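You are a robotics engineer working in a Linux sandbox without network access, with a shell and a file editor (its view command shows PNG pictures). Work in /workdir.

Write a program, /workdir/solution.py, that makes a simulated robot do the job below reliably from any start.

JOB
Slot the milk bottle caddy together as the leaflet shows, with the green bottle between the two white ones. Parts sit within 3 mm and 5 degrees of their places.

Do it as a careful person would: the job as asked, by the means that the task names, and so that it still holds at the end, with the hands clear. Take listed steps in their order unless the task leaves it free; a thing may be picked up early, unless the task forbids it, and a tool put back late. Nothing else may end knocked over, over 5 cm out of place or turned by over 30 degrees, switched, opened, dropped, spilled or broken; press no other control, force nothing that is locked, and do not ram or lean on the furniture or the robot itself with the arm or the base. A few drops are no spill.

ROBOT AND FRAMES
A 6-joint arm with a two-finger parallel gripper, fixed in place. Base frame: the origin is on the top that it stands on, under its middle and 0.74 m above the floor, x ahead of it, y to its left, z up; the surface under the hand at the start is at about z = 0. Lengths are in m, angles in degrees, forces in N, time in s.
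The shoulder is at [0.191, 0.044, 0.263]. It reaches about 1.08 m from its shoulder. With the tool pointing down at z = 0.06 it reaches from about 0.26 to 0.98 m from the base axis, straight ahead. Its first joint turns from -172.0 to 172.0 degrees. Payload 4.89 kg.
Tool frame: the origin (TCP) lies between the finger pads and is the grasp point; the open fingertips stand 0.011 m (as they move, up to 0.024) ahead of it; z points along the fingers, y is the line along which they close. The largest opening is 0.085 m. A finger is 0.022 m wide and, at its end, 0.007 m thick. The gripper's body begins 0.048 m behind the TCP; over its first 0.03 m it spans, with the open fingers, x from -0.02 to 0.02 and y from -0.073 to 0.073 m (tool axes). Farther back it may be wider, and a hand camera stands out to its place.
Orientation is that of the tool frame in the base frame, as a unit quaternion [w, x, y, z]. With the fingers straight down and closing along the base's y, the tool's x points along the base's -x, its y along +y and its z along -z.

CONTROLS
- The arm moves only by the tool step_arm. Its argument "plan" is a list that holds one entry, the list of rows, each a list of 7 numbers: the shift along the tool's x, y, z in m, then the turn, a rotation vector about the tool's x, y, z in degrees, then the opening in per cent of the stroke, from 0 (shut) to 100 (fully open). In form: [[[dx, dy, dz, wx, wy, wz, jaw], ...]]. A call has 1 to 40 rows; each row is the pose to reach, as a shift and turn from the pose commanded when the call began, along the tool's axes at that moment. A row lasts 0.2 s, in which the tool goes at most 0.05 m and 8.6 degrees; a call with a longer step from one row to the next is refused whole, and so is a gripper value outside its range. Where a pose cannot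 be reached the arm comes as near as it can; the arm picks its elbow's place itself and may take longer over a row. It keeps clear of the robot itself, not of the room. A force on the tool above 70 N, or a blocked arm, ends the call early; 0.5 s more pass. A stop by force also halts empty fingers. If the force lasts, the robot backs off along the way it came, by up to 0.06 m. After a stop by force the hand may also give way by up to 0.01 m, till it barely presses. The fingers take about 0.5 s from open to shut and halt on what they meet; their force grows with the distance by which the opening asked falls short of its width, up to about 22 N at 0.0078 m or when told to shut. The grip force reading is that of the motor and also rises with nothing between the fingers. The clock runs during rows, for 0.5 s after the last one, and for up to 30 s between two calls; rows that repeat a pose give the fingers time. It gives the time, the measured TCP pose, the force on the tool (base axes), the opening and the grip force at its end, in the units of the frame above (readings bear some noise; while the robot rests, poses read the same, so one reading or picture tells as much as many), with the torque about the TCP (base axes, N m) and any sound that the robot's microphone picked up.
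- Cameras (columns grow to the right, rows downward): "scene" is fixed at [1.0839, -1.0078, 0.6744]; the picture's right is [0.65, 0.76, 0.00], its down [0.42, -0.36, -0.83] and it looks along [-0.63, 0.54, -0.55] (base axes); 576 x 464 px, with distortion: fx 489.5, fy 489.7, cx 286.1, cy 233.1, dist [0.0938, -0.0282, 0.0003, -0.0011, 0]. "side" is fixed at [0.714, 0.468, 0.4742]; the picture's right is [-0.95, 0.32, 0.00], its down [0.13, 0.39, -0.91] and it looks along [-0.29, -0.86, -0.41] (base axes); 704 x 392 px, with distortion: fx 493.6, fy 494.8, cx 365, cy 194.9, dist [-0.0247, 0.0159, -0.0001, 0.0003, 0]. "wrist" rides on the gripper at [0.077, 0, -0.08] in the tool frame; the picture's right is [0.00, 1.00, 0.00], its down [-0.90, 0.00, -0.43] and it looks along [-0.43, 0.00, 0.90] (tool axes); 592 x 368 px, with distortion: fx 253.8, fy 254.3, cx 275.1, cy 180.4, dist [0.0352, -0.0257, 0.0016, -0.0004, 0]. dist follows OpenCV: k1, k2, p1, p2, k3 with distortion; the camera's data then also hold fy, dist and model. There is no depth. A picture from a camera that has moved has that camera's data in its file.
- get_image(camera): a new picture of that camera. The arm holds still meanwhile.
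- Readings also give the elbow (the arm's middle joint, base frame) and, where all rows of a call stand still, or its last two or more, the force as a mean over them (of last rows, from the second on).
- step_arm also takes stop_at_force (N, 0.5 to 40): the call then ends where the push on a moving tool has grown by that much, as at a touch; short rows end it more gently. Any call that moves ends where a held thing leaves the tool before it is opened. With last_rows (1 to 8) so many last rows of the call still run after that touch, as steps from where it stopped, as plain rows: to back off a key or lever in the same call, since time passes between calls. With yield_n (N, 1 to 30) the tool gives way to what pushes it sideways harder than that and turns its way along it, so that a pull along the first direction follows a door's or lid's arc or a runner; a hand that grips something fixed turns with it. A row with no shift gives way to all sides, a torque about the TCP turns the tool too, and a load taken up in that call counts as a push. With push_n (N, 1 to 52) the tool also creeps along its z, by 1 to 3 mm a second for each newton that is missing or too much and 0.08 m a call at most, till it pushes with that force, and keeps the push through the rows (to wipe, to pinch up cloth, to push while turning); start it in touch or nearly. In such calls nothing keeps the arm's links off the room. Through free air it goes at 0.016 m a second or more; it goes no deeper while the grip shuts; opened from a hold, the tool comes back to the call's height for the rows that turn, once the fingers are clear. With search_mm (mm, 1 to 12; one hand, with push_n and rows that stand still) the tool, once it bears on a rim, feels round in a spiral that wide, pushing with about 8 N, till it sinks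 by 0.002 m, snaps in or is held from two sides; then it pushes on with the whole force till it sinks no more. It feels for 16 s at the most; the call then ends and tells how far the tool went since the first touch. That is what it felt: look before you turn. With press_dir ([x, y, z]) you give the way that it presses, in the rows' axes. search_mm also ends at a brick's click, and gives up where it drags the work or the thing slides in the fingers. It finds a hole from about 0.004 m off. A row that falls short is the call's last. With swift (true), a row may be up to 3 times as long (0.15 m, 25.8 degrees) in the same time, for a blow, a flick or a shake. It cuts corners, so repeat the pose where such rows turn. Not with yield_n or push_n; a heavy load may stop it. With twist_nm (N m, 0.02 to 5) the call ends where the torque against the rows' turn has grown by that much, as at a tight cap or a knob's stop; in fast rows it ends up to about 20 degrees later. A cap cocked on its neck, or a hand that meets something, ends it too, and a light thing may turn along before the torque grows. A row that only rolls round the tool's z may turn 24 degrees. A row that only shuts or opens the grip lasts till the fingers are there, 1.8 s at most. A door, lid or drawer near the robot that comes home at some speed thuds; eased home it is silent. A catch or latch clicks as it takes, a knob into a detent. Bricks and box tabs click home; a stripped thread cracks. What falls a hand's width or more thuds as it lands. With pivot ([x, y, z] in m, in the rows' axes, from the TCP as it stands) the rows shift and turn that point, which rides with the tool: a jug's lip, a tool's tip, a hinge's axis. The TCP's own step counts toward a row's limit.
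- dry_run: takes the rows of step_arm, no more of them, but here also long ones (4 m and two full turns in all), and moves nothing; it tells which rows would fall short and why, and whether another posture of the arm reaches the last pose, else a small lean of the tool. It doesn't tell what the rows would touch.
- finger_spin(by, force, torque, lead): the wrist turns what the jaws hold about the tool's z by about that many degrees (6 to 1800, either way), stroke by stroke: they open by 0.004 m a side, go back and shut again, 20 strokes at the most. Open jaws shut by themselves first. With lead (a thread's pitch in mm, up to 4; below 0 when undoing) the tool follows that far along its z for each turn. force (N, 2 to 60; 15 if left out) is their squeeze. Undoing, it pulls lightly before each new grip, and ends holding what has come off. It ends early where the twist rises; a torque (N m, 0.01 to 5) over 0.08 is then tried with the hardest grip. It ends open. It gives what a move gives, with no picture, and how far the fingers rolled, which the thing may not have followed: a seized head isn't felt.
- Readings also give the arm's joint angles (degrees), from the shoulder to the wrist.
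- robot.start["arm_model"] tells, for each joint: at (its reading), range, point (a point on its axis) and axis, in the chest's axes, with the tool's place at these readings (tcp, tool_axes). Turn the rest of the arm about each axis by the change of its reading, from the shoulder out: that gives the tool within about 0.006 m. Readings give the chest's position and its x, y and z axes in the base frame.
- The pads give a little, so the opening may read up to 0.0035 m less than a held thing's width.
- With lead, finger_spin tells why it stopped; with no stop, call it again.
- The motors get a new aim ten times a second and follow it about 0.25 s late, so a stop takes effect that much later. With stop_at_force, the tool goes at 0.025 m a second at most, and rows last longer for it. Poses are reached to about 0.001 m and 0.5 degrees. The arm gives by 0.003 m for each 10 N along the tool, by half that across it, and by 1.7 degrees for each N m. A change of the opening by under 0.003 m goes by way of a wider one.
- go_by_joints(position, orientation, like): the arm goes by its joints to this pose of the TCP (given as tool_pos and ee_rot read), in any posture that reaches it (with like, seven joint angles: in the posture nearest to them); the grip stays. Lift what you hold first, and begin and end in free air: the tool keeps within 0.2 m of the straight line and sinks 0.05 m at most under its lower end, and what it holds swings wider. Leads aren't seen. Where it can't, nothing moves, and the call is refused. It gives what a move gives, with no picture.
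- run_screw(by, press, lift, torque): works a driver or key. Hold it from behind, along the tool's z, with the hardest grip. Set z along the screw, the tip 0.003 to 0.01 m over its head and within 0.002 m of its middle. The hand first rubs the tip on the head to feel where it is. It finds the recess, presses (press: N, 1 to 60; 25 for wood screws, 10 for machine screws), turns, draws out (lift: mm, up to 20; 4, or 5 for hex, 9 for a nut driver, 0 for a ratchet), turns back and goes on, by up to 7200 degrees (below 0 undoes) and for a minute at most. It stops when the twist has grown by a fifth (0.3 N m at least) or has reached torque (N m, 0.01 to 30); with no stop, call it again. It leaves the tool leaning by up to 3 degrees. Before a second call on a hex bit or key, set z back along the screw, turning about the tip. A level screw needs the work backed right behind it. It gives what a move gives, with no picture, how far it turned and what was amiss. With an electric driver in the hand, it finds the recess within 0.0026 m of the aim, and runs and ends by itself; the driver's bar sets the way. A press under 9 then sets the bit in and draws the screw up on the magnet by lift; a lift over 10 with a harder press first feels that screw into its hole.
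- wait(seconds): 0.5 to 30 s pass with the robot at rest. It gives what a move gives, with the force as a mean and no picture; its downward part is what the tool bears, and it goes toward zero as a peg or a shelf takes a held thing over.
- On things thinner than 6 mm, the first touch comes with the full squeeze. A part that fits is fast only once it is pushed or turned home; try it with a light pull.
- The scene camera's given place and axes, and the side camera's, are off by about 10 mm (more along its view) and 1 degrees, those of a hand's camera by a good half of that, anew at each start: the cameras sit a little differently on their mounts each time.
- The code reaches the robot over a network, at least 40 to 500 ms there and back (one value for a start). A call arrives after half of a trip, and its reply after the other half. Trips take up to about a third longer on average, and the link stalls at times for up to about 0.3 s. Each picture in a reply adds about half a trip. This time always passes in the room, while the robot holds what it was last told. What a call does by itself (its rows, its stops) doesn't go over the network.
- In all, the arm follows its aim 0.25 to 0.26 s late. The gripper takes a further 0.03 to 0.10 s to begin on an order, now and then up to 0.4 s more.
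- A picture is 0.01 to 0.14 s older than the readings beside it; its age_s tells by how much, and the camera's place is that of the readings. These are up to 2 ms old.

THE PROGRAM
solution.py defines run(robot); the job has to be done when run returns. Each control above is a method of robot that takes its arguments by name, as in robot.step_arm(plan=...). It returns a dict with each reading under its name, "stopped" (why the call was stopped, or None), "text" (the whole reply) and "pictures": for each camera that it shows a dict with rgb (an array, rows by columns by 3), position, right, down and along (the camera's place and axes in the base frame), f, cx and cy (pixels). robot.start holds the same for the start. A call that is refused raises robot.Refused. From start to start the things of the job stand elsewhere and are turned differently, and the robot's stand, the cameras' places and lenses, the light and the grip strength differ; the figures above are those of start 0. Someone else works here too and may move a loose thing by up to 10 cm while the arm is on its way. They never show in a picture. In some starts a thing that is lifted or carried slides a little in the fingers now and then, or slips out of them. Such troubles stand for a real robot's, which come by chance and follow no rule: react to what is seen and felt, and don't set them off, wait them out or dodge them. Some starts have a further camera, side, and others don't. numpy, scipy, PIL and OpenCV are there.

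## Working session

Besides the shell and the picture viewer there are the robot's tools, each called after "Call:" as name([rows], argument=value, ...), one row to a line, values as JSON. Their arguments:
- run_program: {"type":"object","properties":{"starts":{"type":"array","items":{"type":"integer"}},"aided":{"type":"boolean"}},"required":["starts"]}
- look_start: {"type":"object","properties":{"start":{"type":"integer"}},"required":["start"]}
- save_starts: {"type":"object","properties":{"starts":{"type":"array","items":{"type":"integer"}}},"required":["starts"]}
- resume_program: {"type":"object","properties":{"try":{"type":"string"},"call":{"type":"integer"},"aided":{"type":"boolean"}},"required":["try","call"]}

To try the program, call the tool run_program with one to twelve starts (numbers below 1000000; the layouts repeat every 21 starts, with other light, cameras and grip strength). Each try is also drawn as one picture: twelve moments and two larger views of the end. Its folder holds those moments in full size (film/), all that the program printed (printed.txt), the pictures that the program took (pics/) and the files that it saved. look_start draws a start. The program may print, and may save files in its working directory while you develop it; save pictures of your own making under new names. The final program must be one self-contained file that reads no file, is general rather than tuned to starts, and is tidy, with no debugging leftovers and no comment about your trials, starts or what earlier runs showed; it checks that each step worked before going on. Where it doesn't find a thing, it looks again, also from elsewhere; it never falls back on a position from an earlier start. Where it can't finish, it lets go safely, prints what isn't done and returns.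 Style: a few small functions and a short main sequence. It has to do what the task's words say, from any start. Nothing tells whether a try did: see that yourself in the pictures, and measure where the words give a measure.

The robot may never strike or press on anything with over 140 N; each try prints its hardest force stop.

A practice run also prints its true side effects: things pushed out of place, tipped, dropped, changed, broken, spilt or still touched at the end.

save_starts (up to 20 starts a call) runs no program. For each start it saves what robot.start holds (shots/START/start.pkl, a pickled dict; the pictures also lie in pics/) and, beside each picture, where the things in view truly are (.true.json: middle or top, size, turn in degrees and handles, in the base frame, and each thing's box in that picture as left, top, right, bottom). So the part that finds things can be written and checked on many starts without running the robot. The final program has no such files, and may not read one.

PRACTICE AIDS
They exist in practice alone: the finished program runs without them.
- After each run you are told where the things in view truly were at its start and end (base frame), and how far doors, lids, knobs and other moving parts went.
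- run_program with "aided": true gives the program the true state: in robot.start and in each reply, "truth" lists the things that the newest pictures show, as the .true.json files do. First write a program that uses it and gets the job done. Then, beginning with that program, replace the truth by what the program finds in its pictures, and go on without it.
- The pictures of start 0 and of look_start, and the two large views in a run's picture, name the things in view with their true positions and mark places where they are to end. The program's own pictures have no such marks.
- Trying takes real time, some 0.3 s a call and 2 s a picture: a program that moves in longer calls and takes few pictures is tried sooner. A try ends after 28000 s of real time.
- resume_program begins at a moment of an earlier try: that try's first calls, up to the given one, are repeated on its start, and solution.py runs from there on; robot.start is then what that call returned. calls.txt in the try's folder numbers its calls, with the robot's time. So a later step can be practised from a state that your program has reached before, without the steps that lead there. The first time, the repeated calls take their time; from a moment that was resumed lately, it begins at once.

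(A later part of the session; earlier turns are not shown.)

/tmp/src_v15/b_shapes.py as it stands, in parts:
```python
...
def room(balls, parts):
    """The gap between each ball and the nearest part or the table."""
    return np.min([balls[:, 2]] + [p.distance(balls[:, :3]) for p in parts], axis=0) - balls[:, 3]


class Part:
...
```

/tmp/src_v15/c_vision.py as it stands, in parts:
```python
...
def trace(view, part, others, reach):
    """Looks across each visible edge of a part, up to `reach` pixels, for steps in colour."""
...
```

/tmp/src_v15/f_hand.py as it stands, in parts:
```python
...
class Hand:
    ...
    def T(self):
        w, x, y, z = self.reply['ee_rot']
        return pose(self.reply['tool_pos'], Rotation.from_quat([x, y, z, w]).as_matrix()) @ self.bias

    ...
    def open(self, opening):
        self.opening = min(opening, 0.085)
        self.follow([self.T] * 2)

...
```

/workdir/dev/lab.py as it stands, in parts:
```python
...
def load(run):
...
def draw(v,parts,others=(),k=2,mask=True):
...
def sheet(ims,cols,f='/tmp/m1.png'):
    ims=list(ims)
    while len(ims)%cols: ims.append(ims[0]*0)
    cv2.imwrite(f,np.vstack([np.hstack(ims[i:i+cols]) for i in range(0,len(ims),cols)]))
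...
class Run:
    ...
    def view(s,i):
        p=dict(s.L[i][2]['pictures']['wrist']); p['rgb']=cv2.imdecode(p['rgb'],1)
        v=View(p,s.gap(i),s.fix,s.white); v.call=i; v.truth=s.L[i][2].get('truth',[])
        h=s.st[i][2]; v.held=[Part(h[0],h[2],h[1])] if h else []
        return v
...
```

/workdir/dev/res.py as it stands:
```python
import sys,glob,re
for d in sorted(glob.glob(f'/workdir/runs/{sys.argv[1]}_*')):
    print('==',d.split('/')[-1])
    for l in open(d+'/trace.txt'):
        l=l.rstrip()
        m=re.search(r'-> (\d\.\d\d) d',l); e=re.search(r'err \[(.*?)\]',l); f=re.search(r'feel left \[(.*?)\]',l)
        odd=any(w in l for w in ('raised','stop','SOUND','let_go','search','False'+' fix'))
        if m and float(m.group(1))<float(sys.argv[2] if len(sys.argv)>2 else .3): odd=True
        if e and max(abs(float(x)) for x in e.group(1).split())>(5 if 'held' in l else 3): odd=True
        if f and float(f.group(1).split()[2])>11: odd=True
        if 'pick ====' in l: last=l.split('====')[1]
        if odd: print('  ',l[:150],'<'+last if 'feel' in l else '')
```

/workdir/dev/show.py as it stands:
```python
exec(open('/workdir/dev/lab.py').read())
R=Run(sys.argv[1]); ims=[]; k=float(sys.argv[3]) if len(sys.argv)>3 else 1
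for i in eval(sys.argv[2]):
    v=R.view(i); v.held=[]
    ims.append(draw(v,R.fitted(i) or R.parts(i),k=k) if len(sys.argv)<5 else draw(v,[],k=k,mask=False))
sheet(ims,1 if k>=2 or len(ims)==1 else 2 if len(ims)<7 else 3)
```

```bash
cd /workdir && cat > dev/ev.sh <<'E'
#!/bin/sh
# dev/ev.sh RUN from to : trace without settle lines
awk -v a=$2 -v b=$3 '{n=substr($1,2)+0} n>=a&&n<=b' /workdir/runs/$1/trace.txt | grep -v settle | cut -c1-${4:-130}
E
chmod +x dev/ev.sh; python3 dev/res.py 016 | cut -c1-140 | grep -v -e let_go -e 'search [wgo]'
```

```text
== 016_start10
   [43 87] refit_held -> 0.02 d[-1.3 -0.1 -0.4] r0.5 board err [-0.9  0.5  0.4] yaw 0.5 tilt 89.3/89 gap 0.036 
   [75 138] search -> board err [-0.9  0.2 -0.1] yaw -0.1 tilt 93.1/94 
   [121 227] refit_held -> 0.00 d[ 0. -0.  0.] r0.0 board err [-0.5  0.8 -0.1] yaw 0.2 tilt 89.7/90 gap 0.0359 
   [150 276] search -> board err [-1.7  0.4 -0.1] yaw 0.3 tilt 89.7/90 
   [197 352] refit_held -> 0.29 d[ 0.   0.  -0.4] r0.3 rail err [-0.9  0.7  1.4] yaw 0.3 tilt 0.4/0 gap 0.008 
   [199 355] refit_held -> 0.25 d[ 0.  -0.  -1.1] r0.3 rail err [-1.7 -0.5 -0.2] yaw 0.4 tilt 5.0/0 gap 0.008 
   [208 369] feel left [ 0.3 -1.1 19.4] r [ 0.4 -0.3  0.1] gap 0.008 < white rail
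   [219 384] feel left [ 0.7 -0.6 38.3] r [-0.6  0.2 -0.1] gap 0.008 < white rail
   [226 395] feel left [-0.1  0.2 27.5] r [-0.5  0.1  0.1] gap 0.008 < white rail
   [235 411] feel left [-0.3 -0.2 11.3] r [ 0.4 -0.3  0.2] gap 0.008 < white rail
   [262 450] refit_held -> 0.24 d[ 0.1 -0.1 -2.6] r0.2 rail err [-0.5  1.3  3.3] yaw 0.2 tilt 0.1/0 gap 0.0076 
   [267 460] feel left [-0.3 -1.3 21.7] r [-0.   0.  -0.1] gap 0.0076 < white rail
   [275 475] search -> rail err [-1.   0.5 -0.8] yaw -0.0 tilt 0.1/0 
   [291 504] refit_held -> 0.21 d[ 0.  -0.  -3.2] r0.1 rail err [-0.1  0.6  2.2] yaw 0.4 tilt 0.2/0 gap 0.0077 
   [293 507] refit_held -> 0.21 d[ 0.  -0.  -3.1] r0.1 rail err [-0.7  0.8  2.9] yaw 0.4 tilt 0.2/0 gap 0.0077 
   [315 552] refit_held -> 0.25 d[1.3 0.4 0. ] r0.0 bottle err [-0.8  0.1  0.3] yaw 0.0 tilt 0.1/0 gap 0.0336 
   [327 574] search -> bottle err [-1.4 -0.2  0.7] yaw 0.0 tilt 0.3/0 
   [337 597] refit_held -> 0.22 d[-0.5  0.  -0. ] r0.1 bottle err [-0.5  0.5 -0.4] yaw 0.0 tilt 0.4/1 gap 0.0344 
   [342 604] refit_held -> 0.04 d[0.1 0.1 0.8] r0.1 bottle err [-1.2  0.7  0.5] yaw 0.0 tilt 0.3/0 gap 0.0344 
   [344 608] refit_held -> 0.03 d[ 0.7  0.5 -0.9] r1.1 bottle err [-0.5  0.8  1.1] yaw 0.0 tilt 0.6/0 gap 0.0344 
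   [366 648] refit_held -> 0.23 d[ 2. -0.  0.] r0.0 bottle err [-0.8  0.2  0.6] yaw 0.0 tilt 0.2/0 gap 0.0343 
   [378 674] search -> bottle err [-0.8  0.7  0.2] yaw 0.0 tilt 90.8/90 
   [387 695] refit_held -> 0.13 d[ 0.2  0.7 -0. ] r0.0 bottle err [-0.1  1.6  0.7] yaw 0.0 tilt 90.0/90 gap 0.0497 
   [390 706] refit_held -> 0.07 d[-0.8 -0.5  1.3] r0.6 bottle err [-0.2  0.5  1. ] yaw 0.0 tilt 0.5/0 gap 0.0497 
   [406 741] refit_held -> 0.26 d[ 0.4 -0.6  0. ] r0.0 bottle err [-0.5  0.9  0.6] yaw 0.0 tilt 0.2/0 gap 0.0341 
   [411 749] refit_held -> 0.05 d[ 0.4 -0.1  0.1] r0.5 bottle err [-0.2  0.3 -0. ] yaw 0.0 tilt 0.2/0 gap 0.0341 
   [413 753] refit_held -> 0.06 d[-0.2 -0.2  0.5] r0.2 bottle err [-0.2  0.5  0.6] yaw 0.0 tilt 0.2/0 gap 0.0341 
   [446 819] search -> bottle err [-0.9  0.9  0.4] yaw 0.0 tilt 89.3/90 
   [463 857] feel left [ 0.3  0.4 11.3] r [ 0.1 -0.1  0.1] gap 0.0506 < green bottle
   [509 934] refit_held -> 0.27 d[-0.2 -0.  -0. ] r0.1 handle err [-0.9  0.1 -0.3] yaw -0.1 tilt 0.6/1 gap 0.0121 
   [514 942] refit_held -> 0.29 d[-0.1  0.1  4.1] r0.1 handle err [-0.3  0.3  2.2] yaw 0.6 tilt 0.0/1 gap 0.0121 
   [516 944] refit_held -> 0.26 d[-0.   0.   3.2] r0.0 handle err [-0.6  0.6  1.2] yaw 0.0 tilt 0.0/1 gap 0.0121 
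== 016_start15
   [42 70] refit_held -> 0.03 d[ 1.7 -0.4  1. ] r1.5 board err [-1.  -0.7 -0.2] yaw -0.4 tilt 89.8/90 gap 0.0359 
   [44 72] refit_held -> 0.01 d[ 0.1 -0.   0. ] r0.1 board err [-0.  -0.7  0.5] yaw -0.3 tilt 90.2/90 gap 0.0359 
   [65 97] refit_held -> 0.09 d[ 0.5 -0.1 -0. ] r0.0 board err [-0.3  0.   0.2] yaw -0.5 tilt 90.1/90 gap 0.036 
   [77 116] search -> board err [-0.8 -0.3 -1.4] yaw 0.3 tilt 90.6/91 
   [117 173] refit_held -> 0.13 d[ 0.8  0.2 -0.1] r0.1 board err [-0.4 -0.6  0.3] yaw 0.5 tilt 90.1/90 gap 0.0359 
   [125 186] refit_held -> 0.01 d[-0.4  0.1 -0.1] r0.3 board err [-0.1 -0.5  0.5] yaw 0.5 tilt 89.9/90 gap 0.0359 
   [142 206] refit_held -> 0.09 d[ 0.2 -0.  -0. ] r0.0 board err [-0.1 -0.1 -0.1] yaw -0.5 tilt 90.4/90 gap 0.0359 
   [154 226] search -> board err [-0.  -0.  -0.3] yaw 0.5 tilt 95.0/96 
   [166 243] refit_held -> 0.12 d[-0.  -0.  -0.1] r0.1 board err [-0.8 -1.  -0. ] yaw -0.1 tilt 95.9/96 gap 0.036 
   [167 246]    stop stopped in row 4: the held thing left the tool; the commanded pose is now the measured one [0.0, 0.5, -0.4] 
   [167 246] pick raised Trouble('stopped in row 4: the held thing left the tool; the commanded pose is now the measured one') 
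   [175 259] search -> board err [-0.1 -0.5 -0.8] yaw 0.5 tilt 95.1/96 
   [186 274] refit_held -> 0.12 d[-0.7  0.  -0.1] r0.1 board err [ 0.5 -0.5 -0. ] yaw -0.5 tilt 95.5/96 gap 0.0361 
   [191 284] refit_held -> 0.02 d[ 0.1  0.  -0.5] r0.2 board err [-0.7 -0.8 -0.2] yaw -0.2 tilt 0.6/0 gap 0.0361 
   [193 286] refit_held -> 0.02 d[-0.5 -0.2  1.1] r1.1 board err [-0.2 -0.8  0.1] yaw -0.1 tilt 0.2/0 gap 0.0361 
   [201 296] refit_caddy -> 0.20 d[ 0.9 -0.2 -0. ] r0.6 floor err [-0.6  0.5 -0.1] yaw 0.6 tilt 0.0/0 
   [239 344] refit_held -> 0.27 d[-0.   0.1 -0. ] r0.0 rail err [ 1.  -0.3  0.3] yaw 0.3 tilt 0.7/1 gap 0.0079 
   [269 391] refit_held -> 0.19 d[ 0.6  0.4 -0. ] r0.0 bottle err [-0.9  0.1  1.1] yaw 0.0 tilt 0.2/0 gap 0.0344 
   [281 409] search -> bottle err [-0.2 -0.3  0.2] yaw 0.0 tilt 89.9/90 
   [296 437] refit_held -> 0.06 d[ 0.2  0.8 -0.2] r0.2 bottle err [-0.4 -1.9  0.3] yaw 0.0 tilt 90.1/90 gap 0.0505 
   [313 468] refit_held -> 0.20 d[1.4 0.  0. ] r0.0 bottle err [-0.2 -0.6  1. ] yaw 0.0 tilt 0.1/0 gap 0.0348 
   [314 471]    stop stopped in row 4: the held thing left the tool; the commanded pose is now the measured one [0.6, 0.4, -0.1] 
   [314 471] pick raised Trouble('stopped in row 4: the held thing left the tool; the commanded pose is now the measured one') 
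   [322 485] search -> bottle err [ 0.4 -0.1  1. ] yaw 0.0 tilt 0.1/0 
   [336 504] refit_held -> 0.17 d[ 1.  -0.9  0. ] r0.0 bottle err [0.4 0.3 1.1] yaw 0.0 tilt 0.3/1 gap 0.0341 
   [341 510] refit_held -> 0.04 d[0.4 0.1 0.7] r0.1 bottle err [-0.8 -0.5  1.2] yaw 0.0 tilt 1.2/1 gap 0.0341 
   [343 513] refit_held -> 0.07 d[-0.1 -0.2 -1.7] r0.6 bottle err [-0.8 -0.5  1.9] yaw 0.0 tilt 0.7/1 gap 0.0341 
   [365 544] refit_held -> 0.20 d[1.4 0.1 0. ] r0.0 bottle err [-0.5 -0.7  0.9] yaw 0.0 tilt 0.3/0 gap 0.0346 
   [377 564] search -> bottle err [ 0.2 -1.   1.2] yaw 0.0 tilt 0.4/0 
   [391 585] refit_held -> 0.18 d[-1.4  0.1 -0. ] r0.0 bottle err [ 0.  -0.9  0.5] yaw 0.0 tilt 0.2/0 gap 0.0346 
   [428 646] search -> bottle err [ 0.3 -0.5  1.1] yaw 0.0 tilt 90.1/90 
   [444 674] feel left [ 0.7  0.3 12.8] r [-0.5 -0.2  0. ] gap 0.0489 < green bottle
   [466 707] refit_held -> 0.01 d[ 0.4 -0.3  1.1] r0.1 bottle err [ 0.5 -0.2 -0.2] yaw 0.0 tilt 0.7/1 gap 0.0345 
   [468 710] refit_held -> 0.01 d[-0.1  0.1 -0.3] r0.0 bottle err [-0.2  0.1 -0.4] yaw 0.0 tilt 0.6/0 gap 0.0345 
   [485 732] pick raised Trouble('the fingers did not get round the handle') 
   [493 745] search -> handle err [-0.5 -1.1 -1.8] yaw 0.3 tilt 0.8/0 
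   [502 761] refit_held -> 0.29 d[-0.  0. -0.] r0.2 handle err [-1.4 -0.6 -1.9] yaw 0.4 tilt 1.1/0 gap 0.0121 
   [508 769] refit_held -> 0.20 d[ 0.  -0.1 -4.4] r0.2 handle err [-1.4 -0.7  2.4] yaw 0.1 tilt 0.1/1 gap 0.0121 
   [510 770] refit_held -> 0.18 d[ 0.1 -0.2  2.4] r0.1 handle err [-1.5 -0.5  3.3] yaw 0.0 tilt 0.1/1 gap 0.0121 
   [510 770] refit_caddy -> 0.20 d[ 0. -0.  0.] r0.0 floor err [ 0.  -1.1  0.2] yaw -0.2 tilt 0.0/0 
== 016_start7
   [30 67] refit -> 0.47 d[-0.4  0.1 -0. ] r0.2 board err [-28.    7.   -0.1] yaw -0.3 tilt 90.1/90 
   [30 67] pick raised Trouble('the board is not where it was') 
   [39 92] search -> board err [ 1.1  0.5 -0.5] yaw -0.4 tilt 89.9/90 
   [59 128] refit_held -> 0.00 d[-0. -0.  0.] r0.0 board err [1.3 0.7 0.5] yaw -0.2 tilt 90.0/90 gap 0.0359 
   [91 187] search -> board err [0.6 0.2 0.5] yaw -0.4 tilt 89.8/90 
   [178 344]    SOUND ['heard: thud'] 
   [187 361] search -> board err [ 1.1  0.2 -1.1] yaw 0.2 tilt 94.0/95 
   [240 458] feel left [-0.7 -0.3 12.1] r [ 0.2 -0.   0.1] gap 0.0079 < white rail
   [267 506] feel left [ 1.2 -0.9 29.2] r [-0.1 -0.1  0.2] gap 0.0083 < white rail
   [273 519] feel left [-0.2  0.  11.6] r [ 0.2 -0.   0.2] gap 0.0083 < white rail
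   [299 574] search -> bottle err [ 0.8  0.4 -0.1] yaw 0.0 tilt 81.5/79 
   [309 600] refit_held -> 0.25 d[-0.5 -0.5 -0.1] r0.1 bottle err [-1.2 -1.1  0.4] yaw 0.0 tilt 79.2/79 gap 0.0348 
   [315 614] refit_held -> 0.24 d[-1.5 -2.5 -1.7] r2.7 bottle err [0.4 0.7 2.3] yaw 0.0 tilt 37.4/38 gap 0.0348 
   [315 614] refit_caddy -> 0.04 d[ 1.  -6.7  0. ] r1.2 floor err [ 45.1 -17.1  -0.2] yaw 20.5 tilt 0.0/0 
   [323 628] search -> floor err [-0.3 -0.9 -3.3] yaw 0.2 tilt 2.8/0 
   [355 695] pick raised Trouble('the bottle slipped out of the fingers') 
   [364 720] search -> bottle err [ 0.4 -0.7  0.2] yaw 0.0 tilt 0.2/0 
   [386 767] search -> bottle err [ 0.6  0.4 -1.3] yaw 0.0 tilt 89.6/90 
   [397 792] refit_held -> 0.13 d[-0.3 -0.4 -0.1] r0.0 bottle err [ 1.6  0.2 -0.5] yaw 0.0 tilt 90.1/90 gap 0.0494 
   [401 806] refit_held -> 0.11 d[ 0.4  1.4 -3.1] r2.6 bottle err [ 1.1 -0.1  0.4] yaw 0.0 tilt 0.1/1 gap 0.0494 
   [403 812] feel left [-0.4 -0.7 11.5] r [-0.1  0.1 -0. ] gap 0.0494 < white bottle
   [422 854] refit_held -> 0.03 d[ 0.2  0.2 -1. ] r0.2 bottle err [ 0.4  0.3 -0.5] yaw 0.0 tilt 0.3/1 gap 0.0339 
   [424 858] refit_held -> 0.04 d[0.  0.3 0.5] r0.3 bottle err [ 0.9 -0.4 -0.3] yaw 0.0 tilt 0.2/0 gap 0.0339 
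   [447 900] refit_held -> 0.25 d[ 0.1 -0.2 -0. ] r0.0 bottle err [ 1.  -0.2  1.3] yaw 0.0 tilt 0.0/0 gap 0.0344 
   [451 910]    SOUND ['heard: crash'] 
   [494 992] search raised Stuck('a green bottle was not found') 
   [511 1023] refit_held -> 0.29 d[-0. -0. -0.] r0.2 handle err [ 0.5  0.1 -1.5] yaw 0.2 tilt 0.3/0 gap 0.0119 
   [517 1034] refit_held -> 0.24 d[0. 0. 5.] r0.1 handle err [ 0.7 -0.3 -0.2] yaw 0.0 tilt 0.1/0 gap 0.0119 
   [519 1036] refit_held -> 0.24 d[ 0.1 -0.   2.4] r0.1 handle err [ 1.  -0.1  0.9] yaw -0.0 tilt 0.1/0 gap 0.0119 
== 016_start9
   [37 68] refit_held -> 0.08 d[ 0.3 -0.1  0. ] r0.0 board err [ 1.3 -1.4  0.1] yaw 0.4 tilt 89.8/90 gap 0.0361 
   [38 71]    stop stopped in row 4: the held thing left the tool; the commanded pose is now the measured one [-0.3, 0.2, -0.2] 
   [38 71] pick raised Trouble('stopped in row 4: the held thing left the tool; the commanded pose is now the measured one') 
   [47 94] search -> board err [ 0.1 -1.7  1.2] yaw 0.3 tilt 89.9/90 
   [59 115] refit_held -> 0.08 d[0.4 0.1 0. ] r0.1 board err [ 0.8 -1.   0.2] yaw 0.2 tilt 89.9/90 gap 0.036 
   [64 124] refit_held -> 0.01 d[ 0.  0. -0.] r0.0 board err [ 0.3 -1.2 -0.1] yaw 0.7 tilt 86.8/87 gap 0.036 
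   [66 126] refit_held -> 0.00 d[ 0. -0.  0.] r0.0 board err [ 0.7 -0.5 -0. ] yaw 0.5 tilt 90.2/90 gap 0.036 
   [102 181] search -> board err [ 0.8 -1.9 -0.9] yaw -0.5 tilt 89.9/90 
   [111 196] refit_held -> 0.18 d[-0.5 -0.5 -0. ] r0.2 board err [ 0.1 -1.3 -0.8] yaw -0.3 tilt 90.2/90 gap 0.0361 
   [141 245] refit_held -> 0.00 d[ 0.8  1.5 -0.4] r1.3 board err [ 0.7 -0.9 -0.1] yaw 0.4 tilt 89.3/89 gap 0.0361 
   [143 248] refit_held -> 0.02 d[-0.2 -0.4  0.2] r0.4 board err [ 1.  -1.3  0.5] yaw -0.2 tilt 90.3/90 gap 0.0361 
   [171 296] search -> board err [ 0.9 -1.9 -0.4] yaw -0.4 tilt 89.8/90 
   [184 314] refit_held -> 0.15 d[-0.2 -0.1 -0. ] r0.1 board err [ 0.1 -1.3 -0.5] yaw -0.3 tilt 90.1/90 gap 0.0361 
   [202 341] refit_caddy -> 0.19 d[ 0.2 -0.1 -0. ] r0.1 floor err [ 0.4 -2.1 -0.1] yaw -0.7 tilt 0.0/0 
   [219 370] refit_held -> 0.25 d[-0.  -0.1 -0. ] r0.0 rail err [ 1.4 -0.6  0.8] yaw 0.1 tilt 0.1/0 gap 0.0082 
   [250 417] refit_held -> 0.25 d[ 0.  -0.1 -0. ] r0.0 rail err [ 1.2 -1.2 -0. ] yaw -0.1 tilt 0.5/0 gap 0.0078 
   [256 426] refit_held -> 0.28 d[ 0.1  0.1 -3.9] r0.2 rail err [ 1.2 -1.2  3.6] yaw 0.4 tilt 0.2/0 gap 0.0078 
   [296 496] search -> bottle err [ 0.8 -1.1  0.4] yaw 0.0 tilt 90.3/90 
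   [309 518] refit_held -> 0.18 d[-0.1  0.3 -0. ] r0.0 bottle err [-0.3 -2.   1.7] yaw 0.0 tilt 90.1/90 gap 0.0503 
   [312 527] refit_held -> 0.12 d[1.5 0.3 2. ] r0.9 bottle err [ 1.4 -0.3 -0.5] yaw 0.0 tilt 0.5/0 gap 0.0503 
   [329 564] refit_held -> 0.18 d[1.4 0.4 0. ] r0.0 bottle err [ 0.9 -0.8  0.4] yaw 0.0 tilt 0.3/0 gap 0.0345 
   [372 636] search -> bottle err [ 0.  -1.8  0.2] yaw 0.0 tilt 89.7/90 
   [386 660] refit_held -> 0.26 d[-0. -0. -0.] r0.0 bottle err [-0.9 -0.2  1.2] yaw 0.0 tilt 89.9/90 gap 0.0344 
   [394 675] refit_held -> 0.17 d[ 0.  -3.  -5.4] r1.7 bottle err [ 0.5 -1.9  0.5] yaw 0.0 tilt 0.5/0 gap 0.0344 
   [394 675] refit_caddy -> 0.00 d[0. 0. 0.] r0.0 floor err [ 0.3 -1.4  0.3] yaw -0.5 tilt 0.0/0 
   [394 675] search raised NoWay('the camera cannot be brought into place') 
   [407 707] search -> bottle err [ 0.3 -1.6  0.4] yaw 0.0 tilt 90.1/90 
   [412 720] refit -> 0.16 d[-2.2  0.1  0.7] r0.7 bottle err [ 83.3 -18.6   0.4] yaw 0.0 tilt 90.1/90 
   [412 720] pick raised Trouble('the bottle is not where it was') 
   [420 737] search -> bottle err [ 0.6 -1.7 -0.2] yaw 0.0 tilt 90.3/90 
   [433 759] refit_held -> 0.28 d[ 0.3 -0.1  0. ] r0.1 bottle err [-0.7 -0.3  1.6] yaw 0.0 tilt 90.0/90 gap 0.0349 
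   [440 774] refit_held -> 0.17 d[-0.  -2.4 -5.2] r1.1 bottle err [-0.1 -2.1  1.3] yaw 0.0 tilt 0.4/0 gap 0.0349 
   [440 774] refit_caddy -> 0.00 d[0. 0. 0.] r0.0 floor err [ 0.3 -1.4  0.3] yaw -0.5 tilt 0.0/0 
   [440 774] search raised NoWay('the camera cannot be brought into place') 
   [454 808] search -> bottle err [ 0.8 -1.3  0.7] yaw 0.0 tilt 90.4/91 
   [472 841] refit_held -> 0.15 d[ 0.1 -2.3 -5.4] r1.6 bottle err [ 2.8 -0.4 -0.6] yaw 0.0 tilt 1.9/3 gap 0.0334 
   [472 841] refit_caddy -> 0.00 d[0. 0. 0.] r0.0 floor err [ 0.3 -1.4  0.3] yaw -0.5 tilt 0.0/0 
   [472 841] search raised NoWay('the camera cannot be brought into place') 
   [475 854] refit_held -> 0.21 d[-1.9  0.4 -2.7] r2.4 bottle err [ 1.3  1.  -0.6] yaw 0.0 tilt 90.6/91 gap 0.0334 
   [485 874] search -> bottle err [ 0.3 -1.3  0.2] yaw 0.0 tilt 89.8/90 
   [501 907] refit_held -> 0.16 d[-0.2 -2.  -5. ] r0.6 bottle err [ 1.9 -3.7  1.5] yaw 0.0 tilt 2.2/4 gap 0.0335 
   [501 907] refit_caddy -> 0.00 d[0. 0. 0.] r0.0 floor err [ 0.3 -1.4  0.3] yaw -0.5 tilt 0.0/0 
   [501 907] search raised NoWay('the camera cannot be brought into place') 
   [504 920] refit_held -> 0.24 d[ 3.1 -0.9  4.3] r0.8 bottle err [-3.3  2.9 -2.6] yaw 0.0 tilt 90.2/85 gap 0.0335 
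   [514 940] search -> bottle err [ 0.1 -0.8  0.1] yaw 0.0 tilt 89.8/90 
   [530 973] refit_held -> 0.16 d[-0.1 -1.9 -4.8] r0.8 bottle err [ 1.9 -3.3  1.5] yaw 0.0 tilt 1.9/4 gap 0.0336 
   [530 973] refit_caddy -> 0.00 d[0. 0. 0.] r0.0 floor err [ 0.3 -1.4  0.3] yaw -0.5 tilt 0.0/0 
   [530 973] search raised NoWay('the camera cannot be brought into place') 
   [543 1005] search -> bottle err [ 0.6 -1.  -0. ] yaw 0.0 tilt 89.9/90 
   [559 1036] refit_held -> 0.19 d[ 0.1 -2.7 -5.1] r1.0 bottle err [ 0.2 -2.3  1. ] yaw 0.0 tilt 2.4/2 gap 0.0343 
   [559 1036] refit_caddy -> 0.00 d[0. 0. 0.] r0.0 floor err [ 0.3 -1.4  0.3] yaw -0.5 tilt 0.0/0 
   [559 1036] search raised NoWay('the camera cannot be brought into place') 
   [573 1071] search -> bottle err [ 0.9 -1.5  0.1] yaw 0.0 tilt 90.5/90 
   [599 1120] search -> bottle err [ 0.8 -0.7  0.7] yaw 0.0 tilt 87.5/89 
   [617 1153] feel left [-0.1 -0.2 11.5] r [-0.  0. -0.] gap 0.05 < green bottle
   [672 1231] refit_held -> 0.28 d[-0.  -0.1 -0. ] r0.1 handle err [ 0.9 -0.9 -1.7] yaw 0.4 tilt 0.4/0 gap 0.0119 
   [677 1239] refit_held -> 0.18 d[-0.  0. -3.] r0.0 handle err [ 0.7 -1.4 -2. ] yaw 0.1 tilt 0.1/0 gap 0.0119 
   [679 1243] refit_held -> 0.25 d[ 0.   0.1 -3.3] r0.2 handle err [ 1.3 -1.1  1.8] yaw 0.4 tilt 0.3/0 gap 0.0119 
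   [681 1247] feel left [ 0.  -1.5 13.4] r [0.  0.3 0.1] gap 0.0119 < oak handle
   [689 1261] search -> handle err [ 0.8 -1.1 -1.4] yaw 0.4 tilt 0.3/0 
   [705 1284] refit_held -> 0.22 d[ 0.   0.1 -0. ] r0.2 handle err [ 0.3 -1.  -1.1] yaw 0.3 tilt 0.5/0 gap 0.0115 
   [707 1288]    stop stopped in row 9: the held thing left the tool; the commanded pose is now the measured one [0.1, -0.6, 0.0] 
   [715 1302] search -> handle err [ 0.5 -1.  -0.4] yaw -0.3 tilt 91.5/90 
   [725 1324] refit_held -> 0.22 d[ 0.  -0.1  0. ] r0.4 handle err [ 0.5 -0.5 -1.2] yaw -0.2 tilt 91.1/90 gap 0.0223 
   [733 1338] refit_caddy -> 0.27 d[ 0.6 -0.2  0. ] r0.0 floor err [ 0.3 -1.3  0. ] yaw -0.5 tilt 0.0/0 
   [753 1377] refit_held -> 0.14 d[-0.1 -0.2  0.2] r0.3 handle err [ 0.2 -0.9  1.2] yaw -0.4 tilt 0.2/3 gap 0.0119 
   [755 1382] refit_held -> 0.28 d[-0.6 -1.6 -0.2] r0.3 handle err [-0.7 -1.  -0.3] yaw 2.7 tilt 89.7/90 gap 0.0119 
   [766 1404] search -> handle err [ -10.8  -41.6 -135.1] yaw 2.8 tilt 89.6/90 
   [772 1419] refit -> 0.28 d[ 0.1 -0.1 -0.2] r0.2 rail err [ 0.4 -1.  -0.1] yaw 0.4 tilt 0.0/0 
   [772 1419] refit -> 0.28 d[ 0.1 -0.7  0.5] r0.3 bottle err [ 0.4 -0.6 -0.1] yaw 0.0 tilt 0.0/0 
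   [772 1419] check raised Stuck('not seen in its seat: white rail, green bottle') 
```

View /workdir/runs/016_start9/film.png

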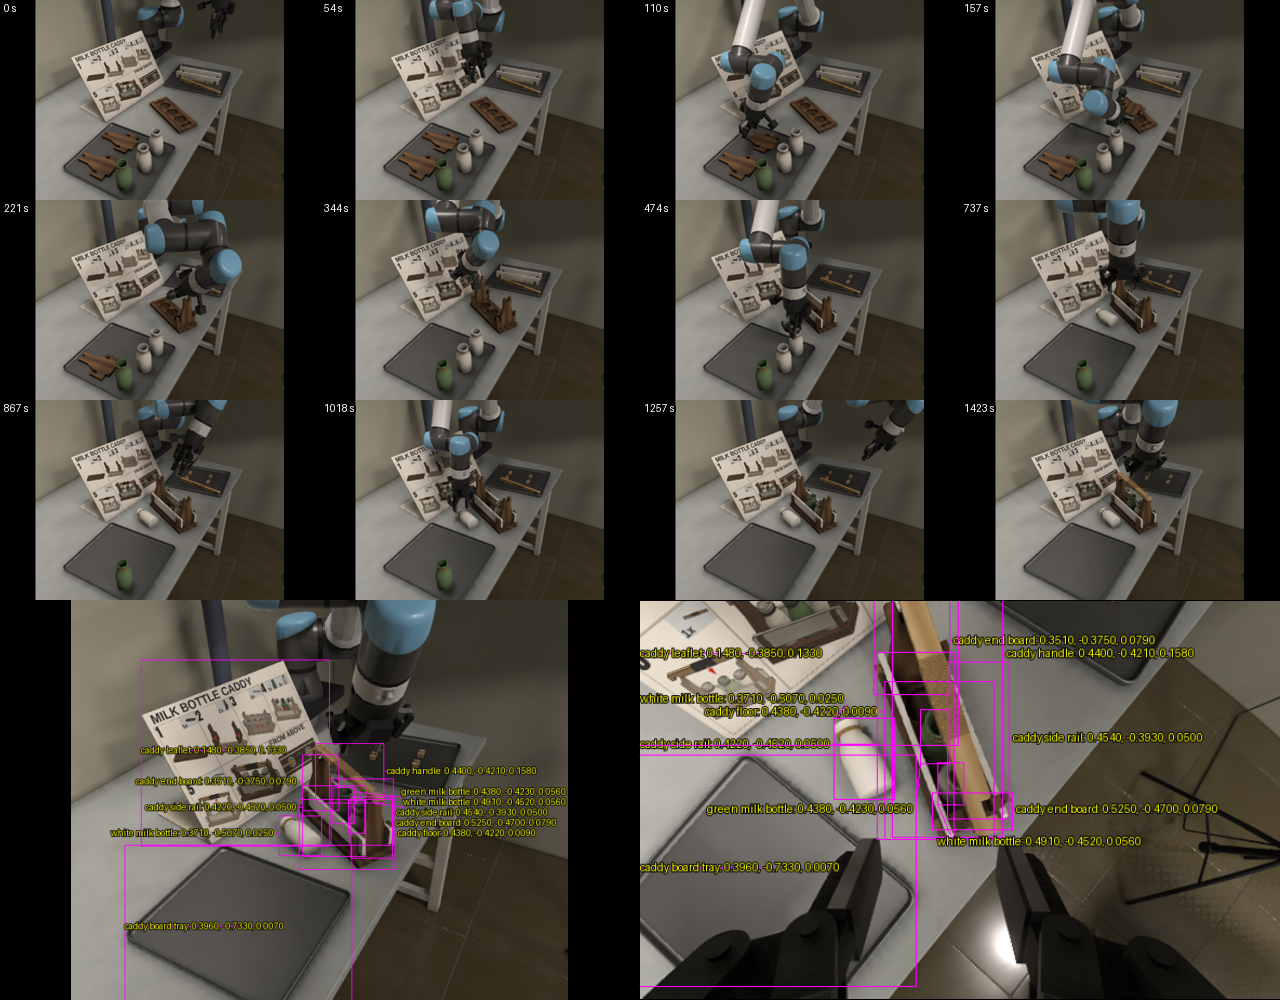

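```bash
cd /workdir && cat > dev/tr.py <<'E'
import pickle,sys,numpy as np
L=pickle.load(open(f'/workdir/runs/{sys.argv[1]}/log.pkl','rb')); last={}
for i in range(int(sys.argv[2]),int(sys.argv[3])+1):
    n,kw,r=L[i]
    out=[]
    for t in r.get('truth',[]):
        if any(w in t['name'] for w in sys.argv[4].split(',')):
            k=(t['name'],tuple(np.round(np.array(t['centre'])/.003)),t['tilt']//3)
            if k not in last: last[k]=1; out.append(f"{t['name']} {t['centre']} yaw {t['yaw']} tilt {t['tilt']}")
    if out: print(i,n,r.get('tool_pos'),out)
E
python3 dev/tr.py 016_start7 280 400 floor,white\ milk; dev/ev.sh 016_start7 283 362; python3 dev/show.py 016_start7 "[299,304,309,315]" 1
```

```text
280 step_arm [0.5616, -0.5391, 0.1786] ['caddy floor [0.364, -0.418, 0.009] yaw 74.0 tilt 0', 'white milk bottle [0.511, -0.616, 0.054] yaw -53.0 tilt 0', 'white milk bottle [0.506, -0.708, 0.054] yaw -174.0 tilt 0']
288 step_arm [0.512, -0.6147, 0.1421] ['white milk bottle [0.512, -0.615, 0.084] yaw -53.0 tilt 0']
289 step_arm [0.4591, -0.5339, 0.1434] ['white milk bottle [0.455, -0.544, 0.087] yaw -73.0 tilt 10']
290 step_arm [0.4594, -0.5339, 0.1432] ['white milk bottle [0.39, -0.566, 0.033] yaw -26.0 tilt 79']
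308 step_arm [0.3619, -0.6071, 0.0537] ['white milk bottle [0.39, -0.565, 0.033] yaw -28.0 tilt 79']
310 step_arm [0.3628, -0.6074, 0.0833] ['white milk bottle [0.387, -0.571, 0.046] yaw -18.0 tilt 58']
311 step_arm [0.362, -0.6071, 0.2518] ['white milk bottle [0.381, -0.579, 0.202] yaw -11.0 tilt 40']
312 step_arm [0.2932, -0.3508, 0.2139] ['caddy floor [0.32, -0.401, 0.009] yaw 54.0 tilt 0', 'white milk bottle [0.271, -0.391, 0.174] yaw -9.0 tilt 44']
314 step_arm [0.3543, -0.466, 0.1954] ['white milk bottle [0.335, -0.503, 0.152] yaw -7.0 tilt 38']
316 step_arm [0.3051, -0.3869, 0.2001] ['caddy floor [0.316, -0.4, 0.009] yaw 52.0 tilt 0', 'white milk bottle [0.276, -0.413, 0.155] yaw -27.0 tilt 34']
317 step_arm [0.439, -0.4052, 0.2039] ['white milk bottle [0.409, -0.43, 0.158] yaw -29.0 tilt 34']
318 step_arm [0.5144, -0.3084, 0.1873] ['white milk bottle [0.484, -0.333, 0.142] yaw -30.0 tilt 34']
320 step_arm [0.5499, -0.4296, 0.1883] ['white milk bottle [0.511, -0.429, 0.143] yaw -70.0 tilt 34']
322 step_arm [0.5422, -0.4809, 0.1899] ['white milk bottle [0.507, -0.47, 0.143] yaw -86.0 tilt 32']
324 step_arm [0.3934, -0.519, 0.2687] ['white milk bottle [0.393, -0.52, 0.209] yaw -41.0 tilt 6']
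326 step_arm [0.3342, -0.4432, 0.2714] ['white milk bottle [0.334, -0.444, 0.212] yaw -45.0 tilt 6']
327 step_arm [0.2861, -0.4471, 0.1995] ['white milk bottle [0.285, -0.448, 0.14] yaw -44.0 tilt 5']
329 step_arm [0.2843, -0.4453, 0.1318] ['white milk bottle [0.278, -0.448, 0.073] yaw -45.0 tilt 1']
331 step_arm [0.2843, -0.4457, 0.1328] ['white milk bottle [0.278, -0.448, 0.074] yaw -44.0 tilt 0']
336 step_arm [0.2857, -0.4449, 0.1154] ['white milk bottle [0.28, -0.447, 0.056] yaw -44.0 tilt 0']
375 step_arm [0.5045, -0.7074, 0.1409] ['white milk bottle [0.505, -0.707, 0.084] yaw 175.0 tilt 0']
376 step_arm [0.4328, -0.6736, 0.1463] ['white milk bottle [0.436, -0.665, 0.09] yaw 154.0 tilt 9']
377 step_arm [0.4329, -0.6737, 0.1461] ['white milk bottle [0.519, -0.628, 0.03] yaw -35.0 tilt 89']
378 step_arm [0.4329, -0.6737, 0.1461] ['white milk bottle [0.505, -0.619, 0.029] yaw -34.0 tilt 90']
379 step_arm [0.4329, -0.6737, 0.146] ['white milk bottle [0.501, -0.618, 0.029] yaw 142.0 tilt 90']
398 step_arm [0.5038, -0.6143, 0.0673] ['white milk bottle [0.501, -0.617, 0.059] yaw 141.0 tilt 90']
399 step_arm [0.5098, -0.6102, 0.0837] ['white milk bottle [0.504, -0.611, 0.076] yaw -1.0 tilt 28']
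400 step_arm [0.5149, -0.6084, 0.0908] ['white milk bottle [0.512, -0.617, 0.087] yaw 63.0 tilt 1']
[283 543] refit -> 0.51 d[-0.2  0.   0. ] r0.2 bottle err [0.5 0.4 0.2] yaw 0.0 tilt 0.1/0
[285 548] feel left [ 0.5 -1.1  0. ] r [ 0. -0. -0.] gap 0.0511
[287 550] refit_held -> 0.48 d[-0.2  0.3  0. ] r0.2 bottle err [ 0.7 -0.5  0.6] yaw 0.0 tilt 0.2/0 gap 0.0344
[291 558] DROPPED bottle
[291 558] let_go 
[293 561] search white bottle
[299 574] search -> bottle err [ 0.8  0.4 -0.1] yaw 0.0 tilt 81.5/79
[299 574] plan -> bottle cost 4.31 g[75] stage False
[299 574] pick ==== white bottle
[304 591] refit -> 0.49 d[-0.2 -0.5  0.8] r2.3 bottle err [ 0.5 -0.1  0.7] yaw 0.0 tilt 79.2/79
[307 598] feel left [-0.4  1.   0.9] r [-0.1  0.1  0. ] gap 0.0511
[309 600] refit_held -> 0.25 d[-0.5 -0.5 -0.1] r0.1 bottle err [-1.2 -1.1  0.4] yaw 0.0 tilt 79.2/79 gap 0.0348
[315 614] refit_held -> 0.24 d[-1.5 -2.5 -1.7] r2.7 bottle err [0.4 0.7 2.3] yaw 0.0 tilt 37.4/38 gap 0.0348
[315 614] refit_caddy -> 0.04 d[ 1.  -6.7  0. ] r1.2 floor err [ 45.1 -17.1  -0.2] yaw 20.5 tilt 0.0/0
[315 614] search walnut floor
[323 628] search -> floor err [-0.3 -0.9 -3.3] yaw 0.2 tilt 2.8/0
[328 639] refit_held -> 0.50 d[ 6.   2.  -0.9] r5.5 bottle err [-0.2  0.4  1.2] yaw 0.0 tilt 5.4/5 gap 0.0344
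[328 639] refit_caddy -> 0.55 d[0.3 0.6 0. ] r0.1 floor err [ 0.3 -0.5 -0.1] yaw 0.1 tilt 0.0/0
[330 643] refit_held -> 0.52 d[ 0.1 -0.   0.1] r0.1 bottle err [0.6 0.3 1. ] yaw 0.0 tilt 0.3/0 gap 0.0344
[330 643] refit_caddy -> 0.51 d[-0.   0.3  0. ] r0.1 floor err [ 0.3 -0.2 -0.1] yaw 0.2 tilt 0.0/0
[336 653] feel left [1.  1.3 8.7] r [ 0.1  0.  -0.1] gap 0.0344
[341 659] refit_caddy -> 0.52 d[ 0.  -0.1  0.1] r0.1 floor err [ 0.3 -0.3 -0. ] yaw 0.1 tilt 0.0/0
[341 659] refit -> 0.53 d[0.9 1.  0.7] r0.1 bottle err [1.3 0.4 0.7] yaw 0.0 tilt 0.1/0
[341 659] plan -> bottle cost 1.00 g[132] stage False
[341 659] plan -> bottle cost 1.00 g[132] stage False
[341 659] pick ==== white bottle
[347 681] refit -> 0.51 d[-0.3  0.1  0.2] r0.1 bottle err [0.5 0.4 0.4] yaw 0.0 tilt 0.3/0
[352 691] feel left [-0.3 -0.1  1.1] r [-0.  0.  0.] gap 0.0514
[354 692] refit_held -> 0.43 d[-0.1 -0.2  0.1] r0.1 bottle err [0.4 0.4 0.2] yaw 0.0 tilt 0.4/0 gap 0.0342
[355 695] pick raised Trouble('the bottle slipped out of the fingers')
[355 695] let_go 
[357 698] search white bottle
```

View /tmp/m1.png

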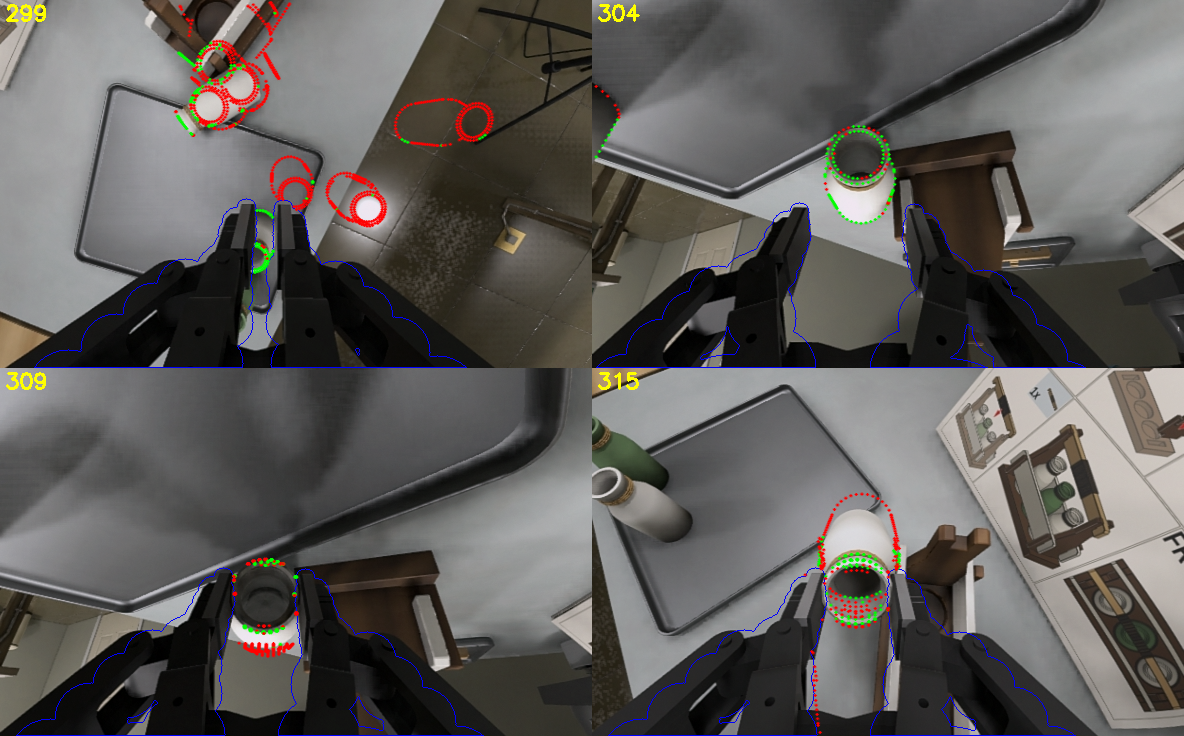

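```bash
cd /workdir && cat > /tmp/a.py <<'E'
exec(open('/workdir/dev/lab.py').read())
R=Run('016_start9')
for f in R.fits:
    if f[0]==766:
        p=Part(f[1][0][0],f[7]@f[1][0][2],'oak')
        if f[8]>.2: print(f[2],p.middle,round(f[8],2),p.T[2,2].round(2), room(p.balls,[Part(k,T,c) for k,c,T in f[3]]).min().round(4))
ims=[draw(R.view(i),[Part(f[1][0][0],f[7]@f[1][0][2],'oak') for f in R.fits if f[0]==766 and f[8]>.3],k=1) for i in (762,764,766)]
R=Run('016_start10')
for i in (199,262):
    print([(round(f[8],2),np.degrees(np.arccos((f[7]@f[1][0][2])[2,2])).round(1)) for f in R.fits if f[0]==i and f[1][0][0]=='rail'])
for i in (199,262,291):
    v=R.view(i); h=v.held; v.held=[]; ims.append(draw(v,h,k=1))
sheet(ims,2)
E
OMP_NUM_THREADS=1 python3 /tmp/a.py; dev/ev.sh 016_start10 197 276 | grep -v refit_caddy
```

```text
[762, 766, 764] [ 0.44 -0.42  0.16] 0.46 -0.0 -0.0013
[762, 766, 764] [ 0.44 -0.42  0.14] 0.26 0.99 -0.012
[762, 764, 766] [ 0.46 -0.39  0.01] 0.39 1.0 -0.0128
[766, 764, 762] [ 0.41 -0.46  0.02] 0.69 0.99 -0.0106
[764, 762, 766] [ 0.61 -0.34  0.01] 0.22 0.99 0.0013
[762, 764, 766] [ 0.45 -0.38  0.02] 0.38 1.0 -0.012
[766, 764, 762] [ 0.42 -0.46  0.02] 0.61 1.0 -0.01
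[766, 762, 764] [ 0.42 -0.46  0.01] 0.64 -0.0 -0.0142
[766, 762, 764] [ 0.35 -0.42  0.01] 0.33 -0.01 -0.014
[766, 764, 762] [ 0.32 -0.4   0.01] 0.33 -0.01 -0.015
[766, 764, 762] [ 0.41 -0.45  0.02] 0.43 -0.0 -0.0109
[766, 764, 762] [ 0.43 -0.46  0.02] 0.49 0.01 -0.0143
[766, 764, 762] [ 0.38 -0.43  0.03] 0.28 -0.03 -0.0081
[(np.float64(0.24), np.float64(0.3)), (np.float64(0.23), np.float64(1.0)), (np.float64(0.25), np.float64(1.0)), (np.float64(0.23), np.float64(2.0)), (np.float64(0.27), np.float64(2.0)), (np.float64(0.21), np.float64(3.0)), (np.float64(0.25), np.float64(3.0)), (np.float64(0.22), np.float64(4.0)), (np.float64(0.27), np.float64(4.0)), (np.float64(0.22), np.float64(5.0)), (np.float64(0.29), np.float64(5.0)), (np.float64(0.19), np.float64(6.0)), (np.float64(0.27), np.float64(5.9)), (np.float64(0.17), np.float64(7.0)), (np.float64(0.25), np.float64(6.9)), (np.float64(0.17), np.float64(8.0)), (np.float64(0.25), np.float64(7.9))]
[(np.float64(0.24), np.float64(0.1)), (np.float64(0.26), np.float64(1.0)), (np.float64(0.24), np.float64(1.0)), (np.float64(0.26), np.float64(1.9)), (np.float64(0.25), np.float64(2.0)), (np.float64(0.24), np.float64(2.9)), (np.float64(0.26), np.float64(3.0)), (np.float64(0.24), np.float64(3.9)), (np.float64(0.26), np.float64(4.0)), (np.float64(0.24), np.float64(4.9)), (np.float64(0.24), np.float64(5.0)), (np.float64(0.23), np.float64(5.9)), (np.float64(0.25), np.float64(6.0)), (np.float64(0.23), np.float64(6.9)), (np.float64(0.24), np.float64(7.0)), (np.float64(0.22), np.float64(7.9)), (np.float64(0.24), np.float64(8.0))]
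[197 352] refit_held -> 0.29 d[ 0.   0.  -0.4] r0.3 rail err [-0.9  0.7  1.4] yaw 0.3 tilt 0.4/0 gap 0.008
[199 355] refit_held -> 0.25 d[ 0.  -0.  -1.1] r0.3 rail err [-1.7 -0.5 -0.2] yaw 0.4 tilt 5.0/0 gap 0.008
[208 369] feel left [ 0.3 -1.1 19.4] r [ 0.4 -0.3  0.1] gap 0.008
[211 372] refit_held -> 0.36 d[ 0.1 -0.   0.2] r0.5 rail err [-1.6 -1.1  0.6] yaw 0.3 tilt 5.2/3 gap 0.008
[219 384] feel left [ 0.7 -0.6 38.3] r [-0.6  0.2 -0.1] gap 0.008
[222 387] refit_held -> 0.40 d[-0.1 -0.1 -1.6] r0.4 rail err [-1.7 -2.1  1.1] yaw 0.6 tilt 2.8/6 gap 0.008
[226 395] feel left [-0.1  0.2 27.5] r [-0.5  0.1  0.1] gap 0.008
[229 398] refit_held -> 0.44 d[0.1 0.1 2. ] r0.2 rail err [-2.2 -2.4  1.4] yaw 1.1 tilt 7.0/1 gap 0.008
[235 411] feel left [-0.3 -0.2 11.3] r [ 0.4 -0.3  0.2] gap 0.008
[240 416] refit -> 0.51 d[ 0.2  0.3 -1. ] r0.3 rail err [-0.9 -0.5 -1.1] yaw 0.2 tilt 0.3/0
[240 416] plan -> rail cost 1.27 g[0] stage False
[240 416] plan -> rail cost 1.27 g[0] stage False
[240 416] pick ==== white rail
[245 425] refit -> 0.32 d[0.7 0.3 0.9] r0.3 rail err [-0.7  0.8  0.5] yaw -0.1 tilt 0.5/0
[253 437] feel left [-1.3 -0.3  1. ] r [ 0. -0.  0.] gap 0.0238
[255 438] refit_held -> 0.32 d[-0.  -0.2 -0. ] r0.3 rail err [ 0.1 -0.1  0.2] yaw -0.2 tilt 0.6/1 gap 0.0076
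[262 450] refit_held -> 0.24 d[ 0.1 -0.1 -2.6] r0.2 rail err [-0.5  1.3  3.3] yaw 0.2 tilt 0.1/0 gap 0.0076
[262 450] let_go 
[265 457] refit_held -> 0.33 d[ 0.  -0.2 -3. ] r0.3 rail err [0.5 0.6 1.3] yaw 0.4 tilt 3.2/0 gap 0.0076
[267 460] feel left [-0.3 -1.3 21.7] r [-0.   0.  -0.1] gap 0.0076
[269 464] search white rail
[275 475] search -> rail err [-1.   0.5 -0.8] yaw -0.0 tilt 0.1/0
[275 475] plan -> rail cost 1.27 g[0] stage False
[275 475] pick ==== white rail
```

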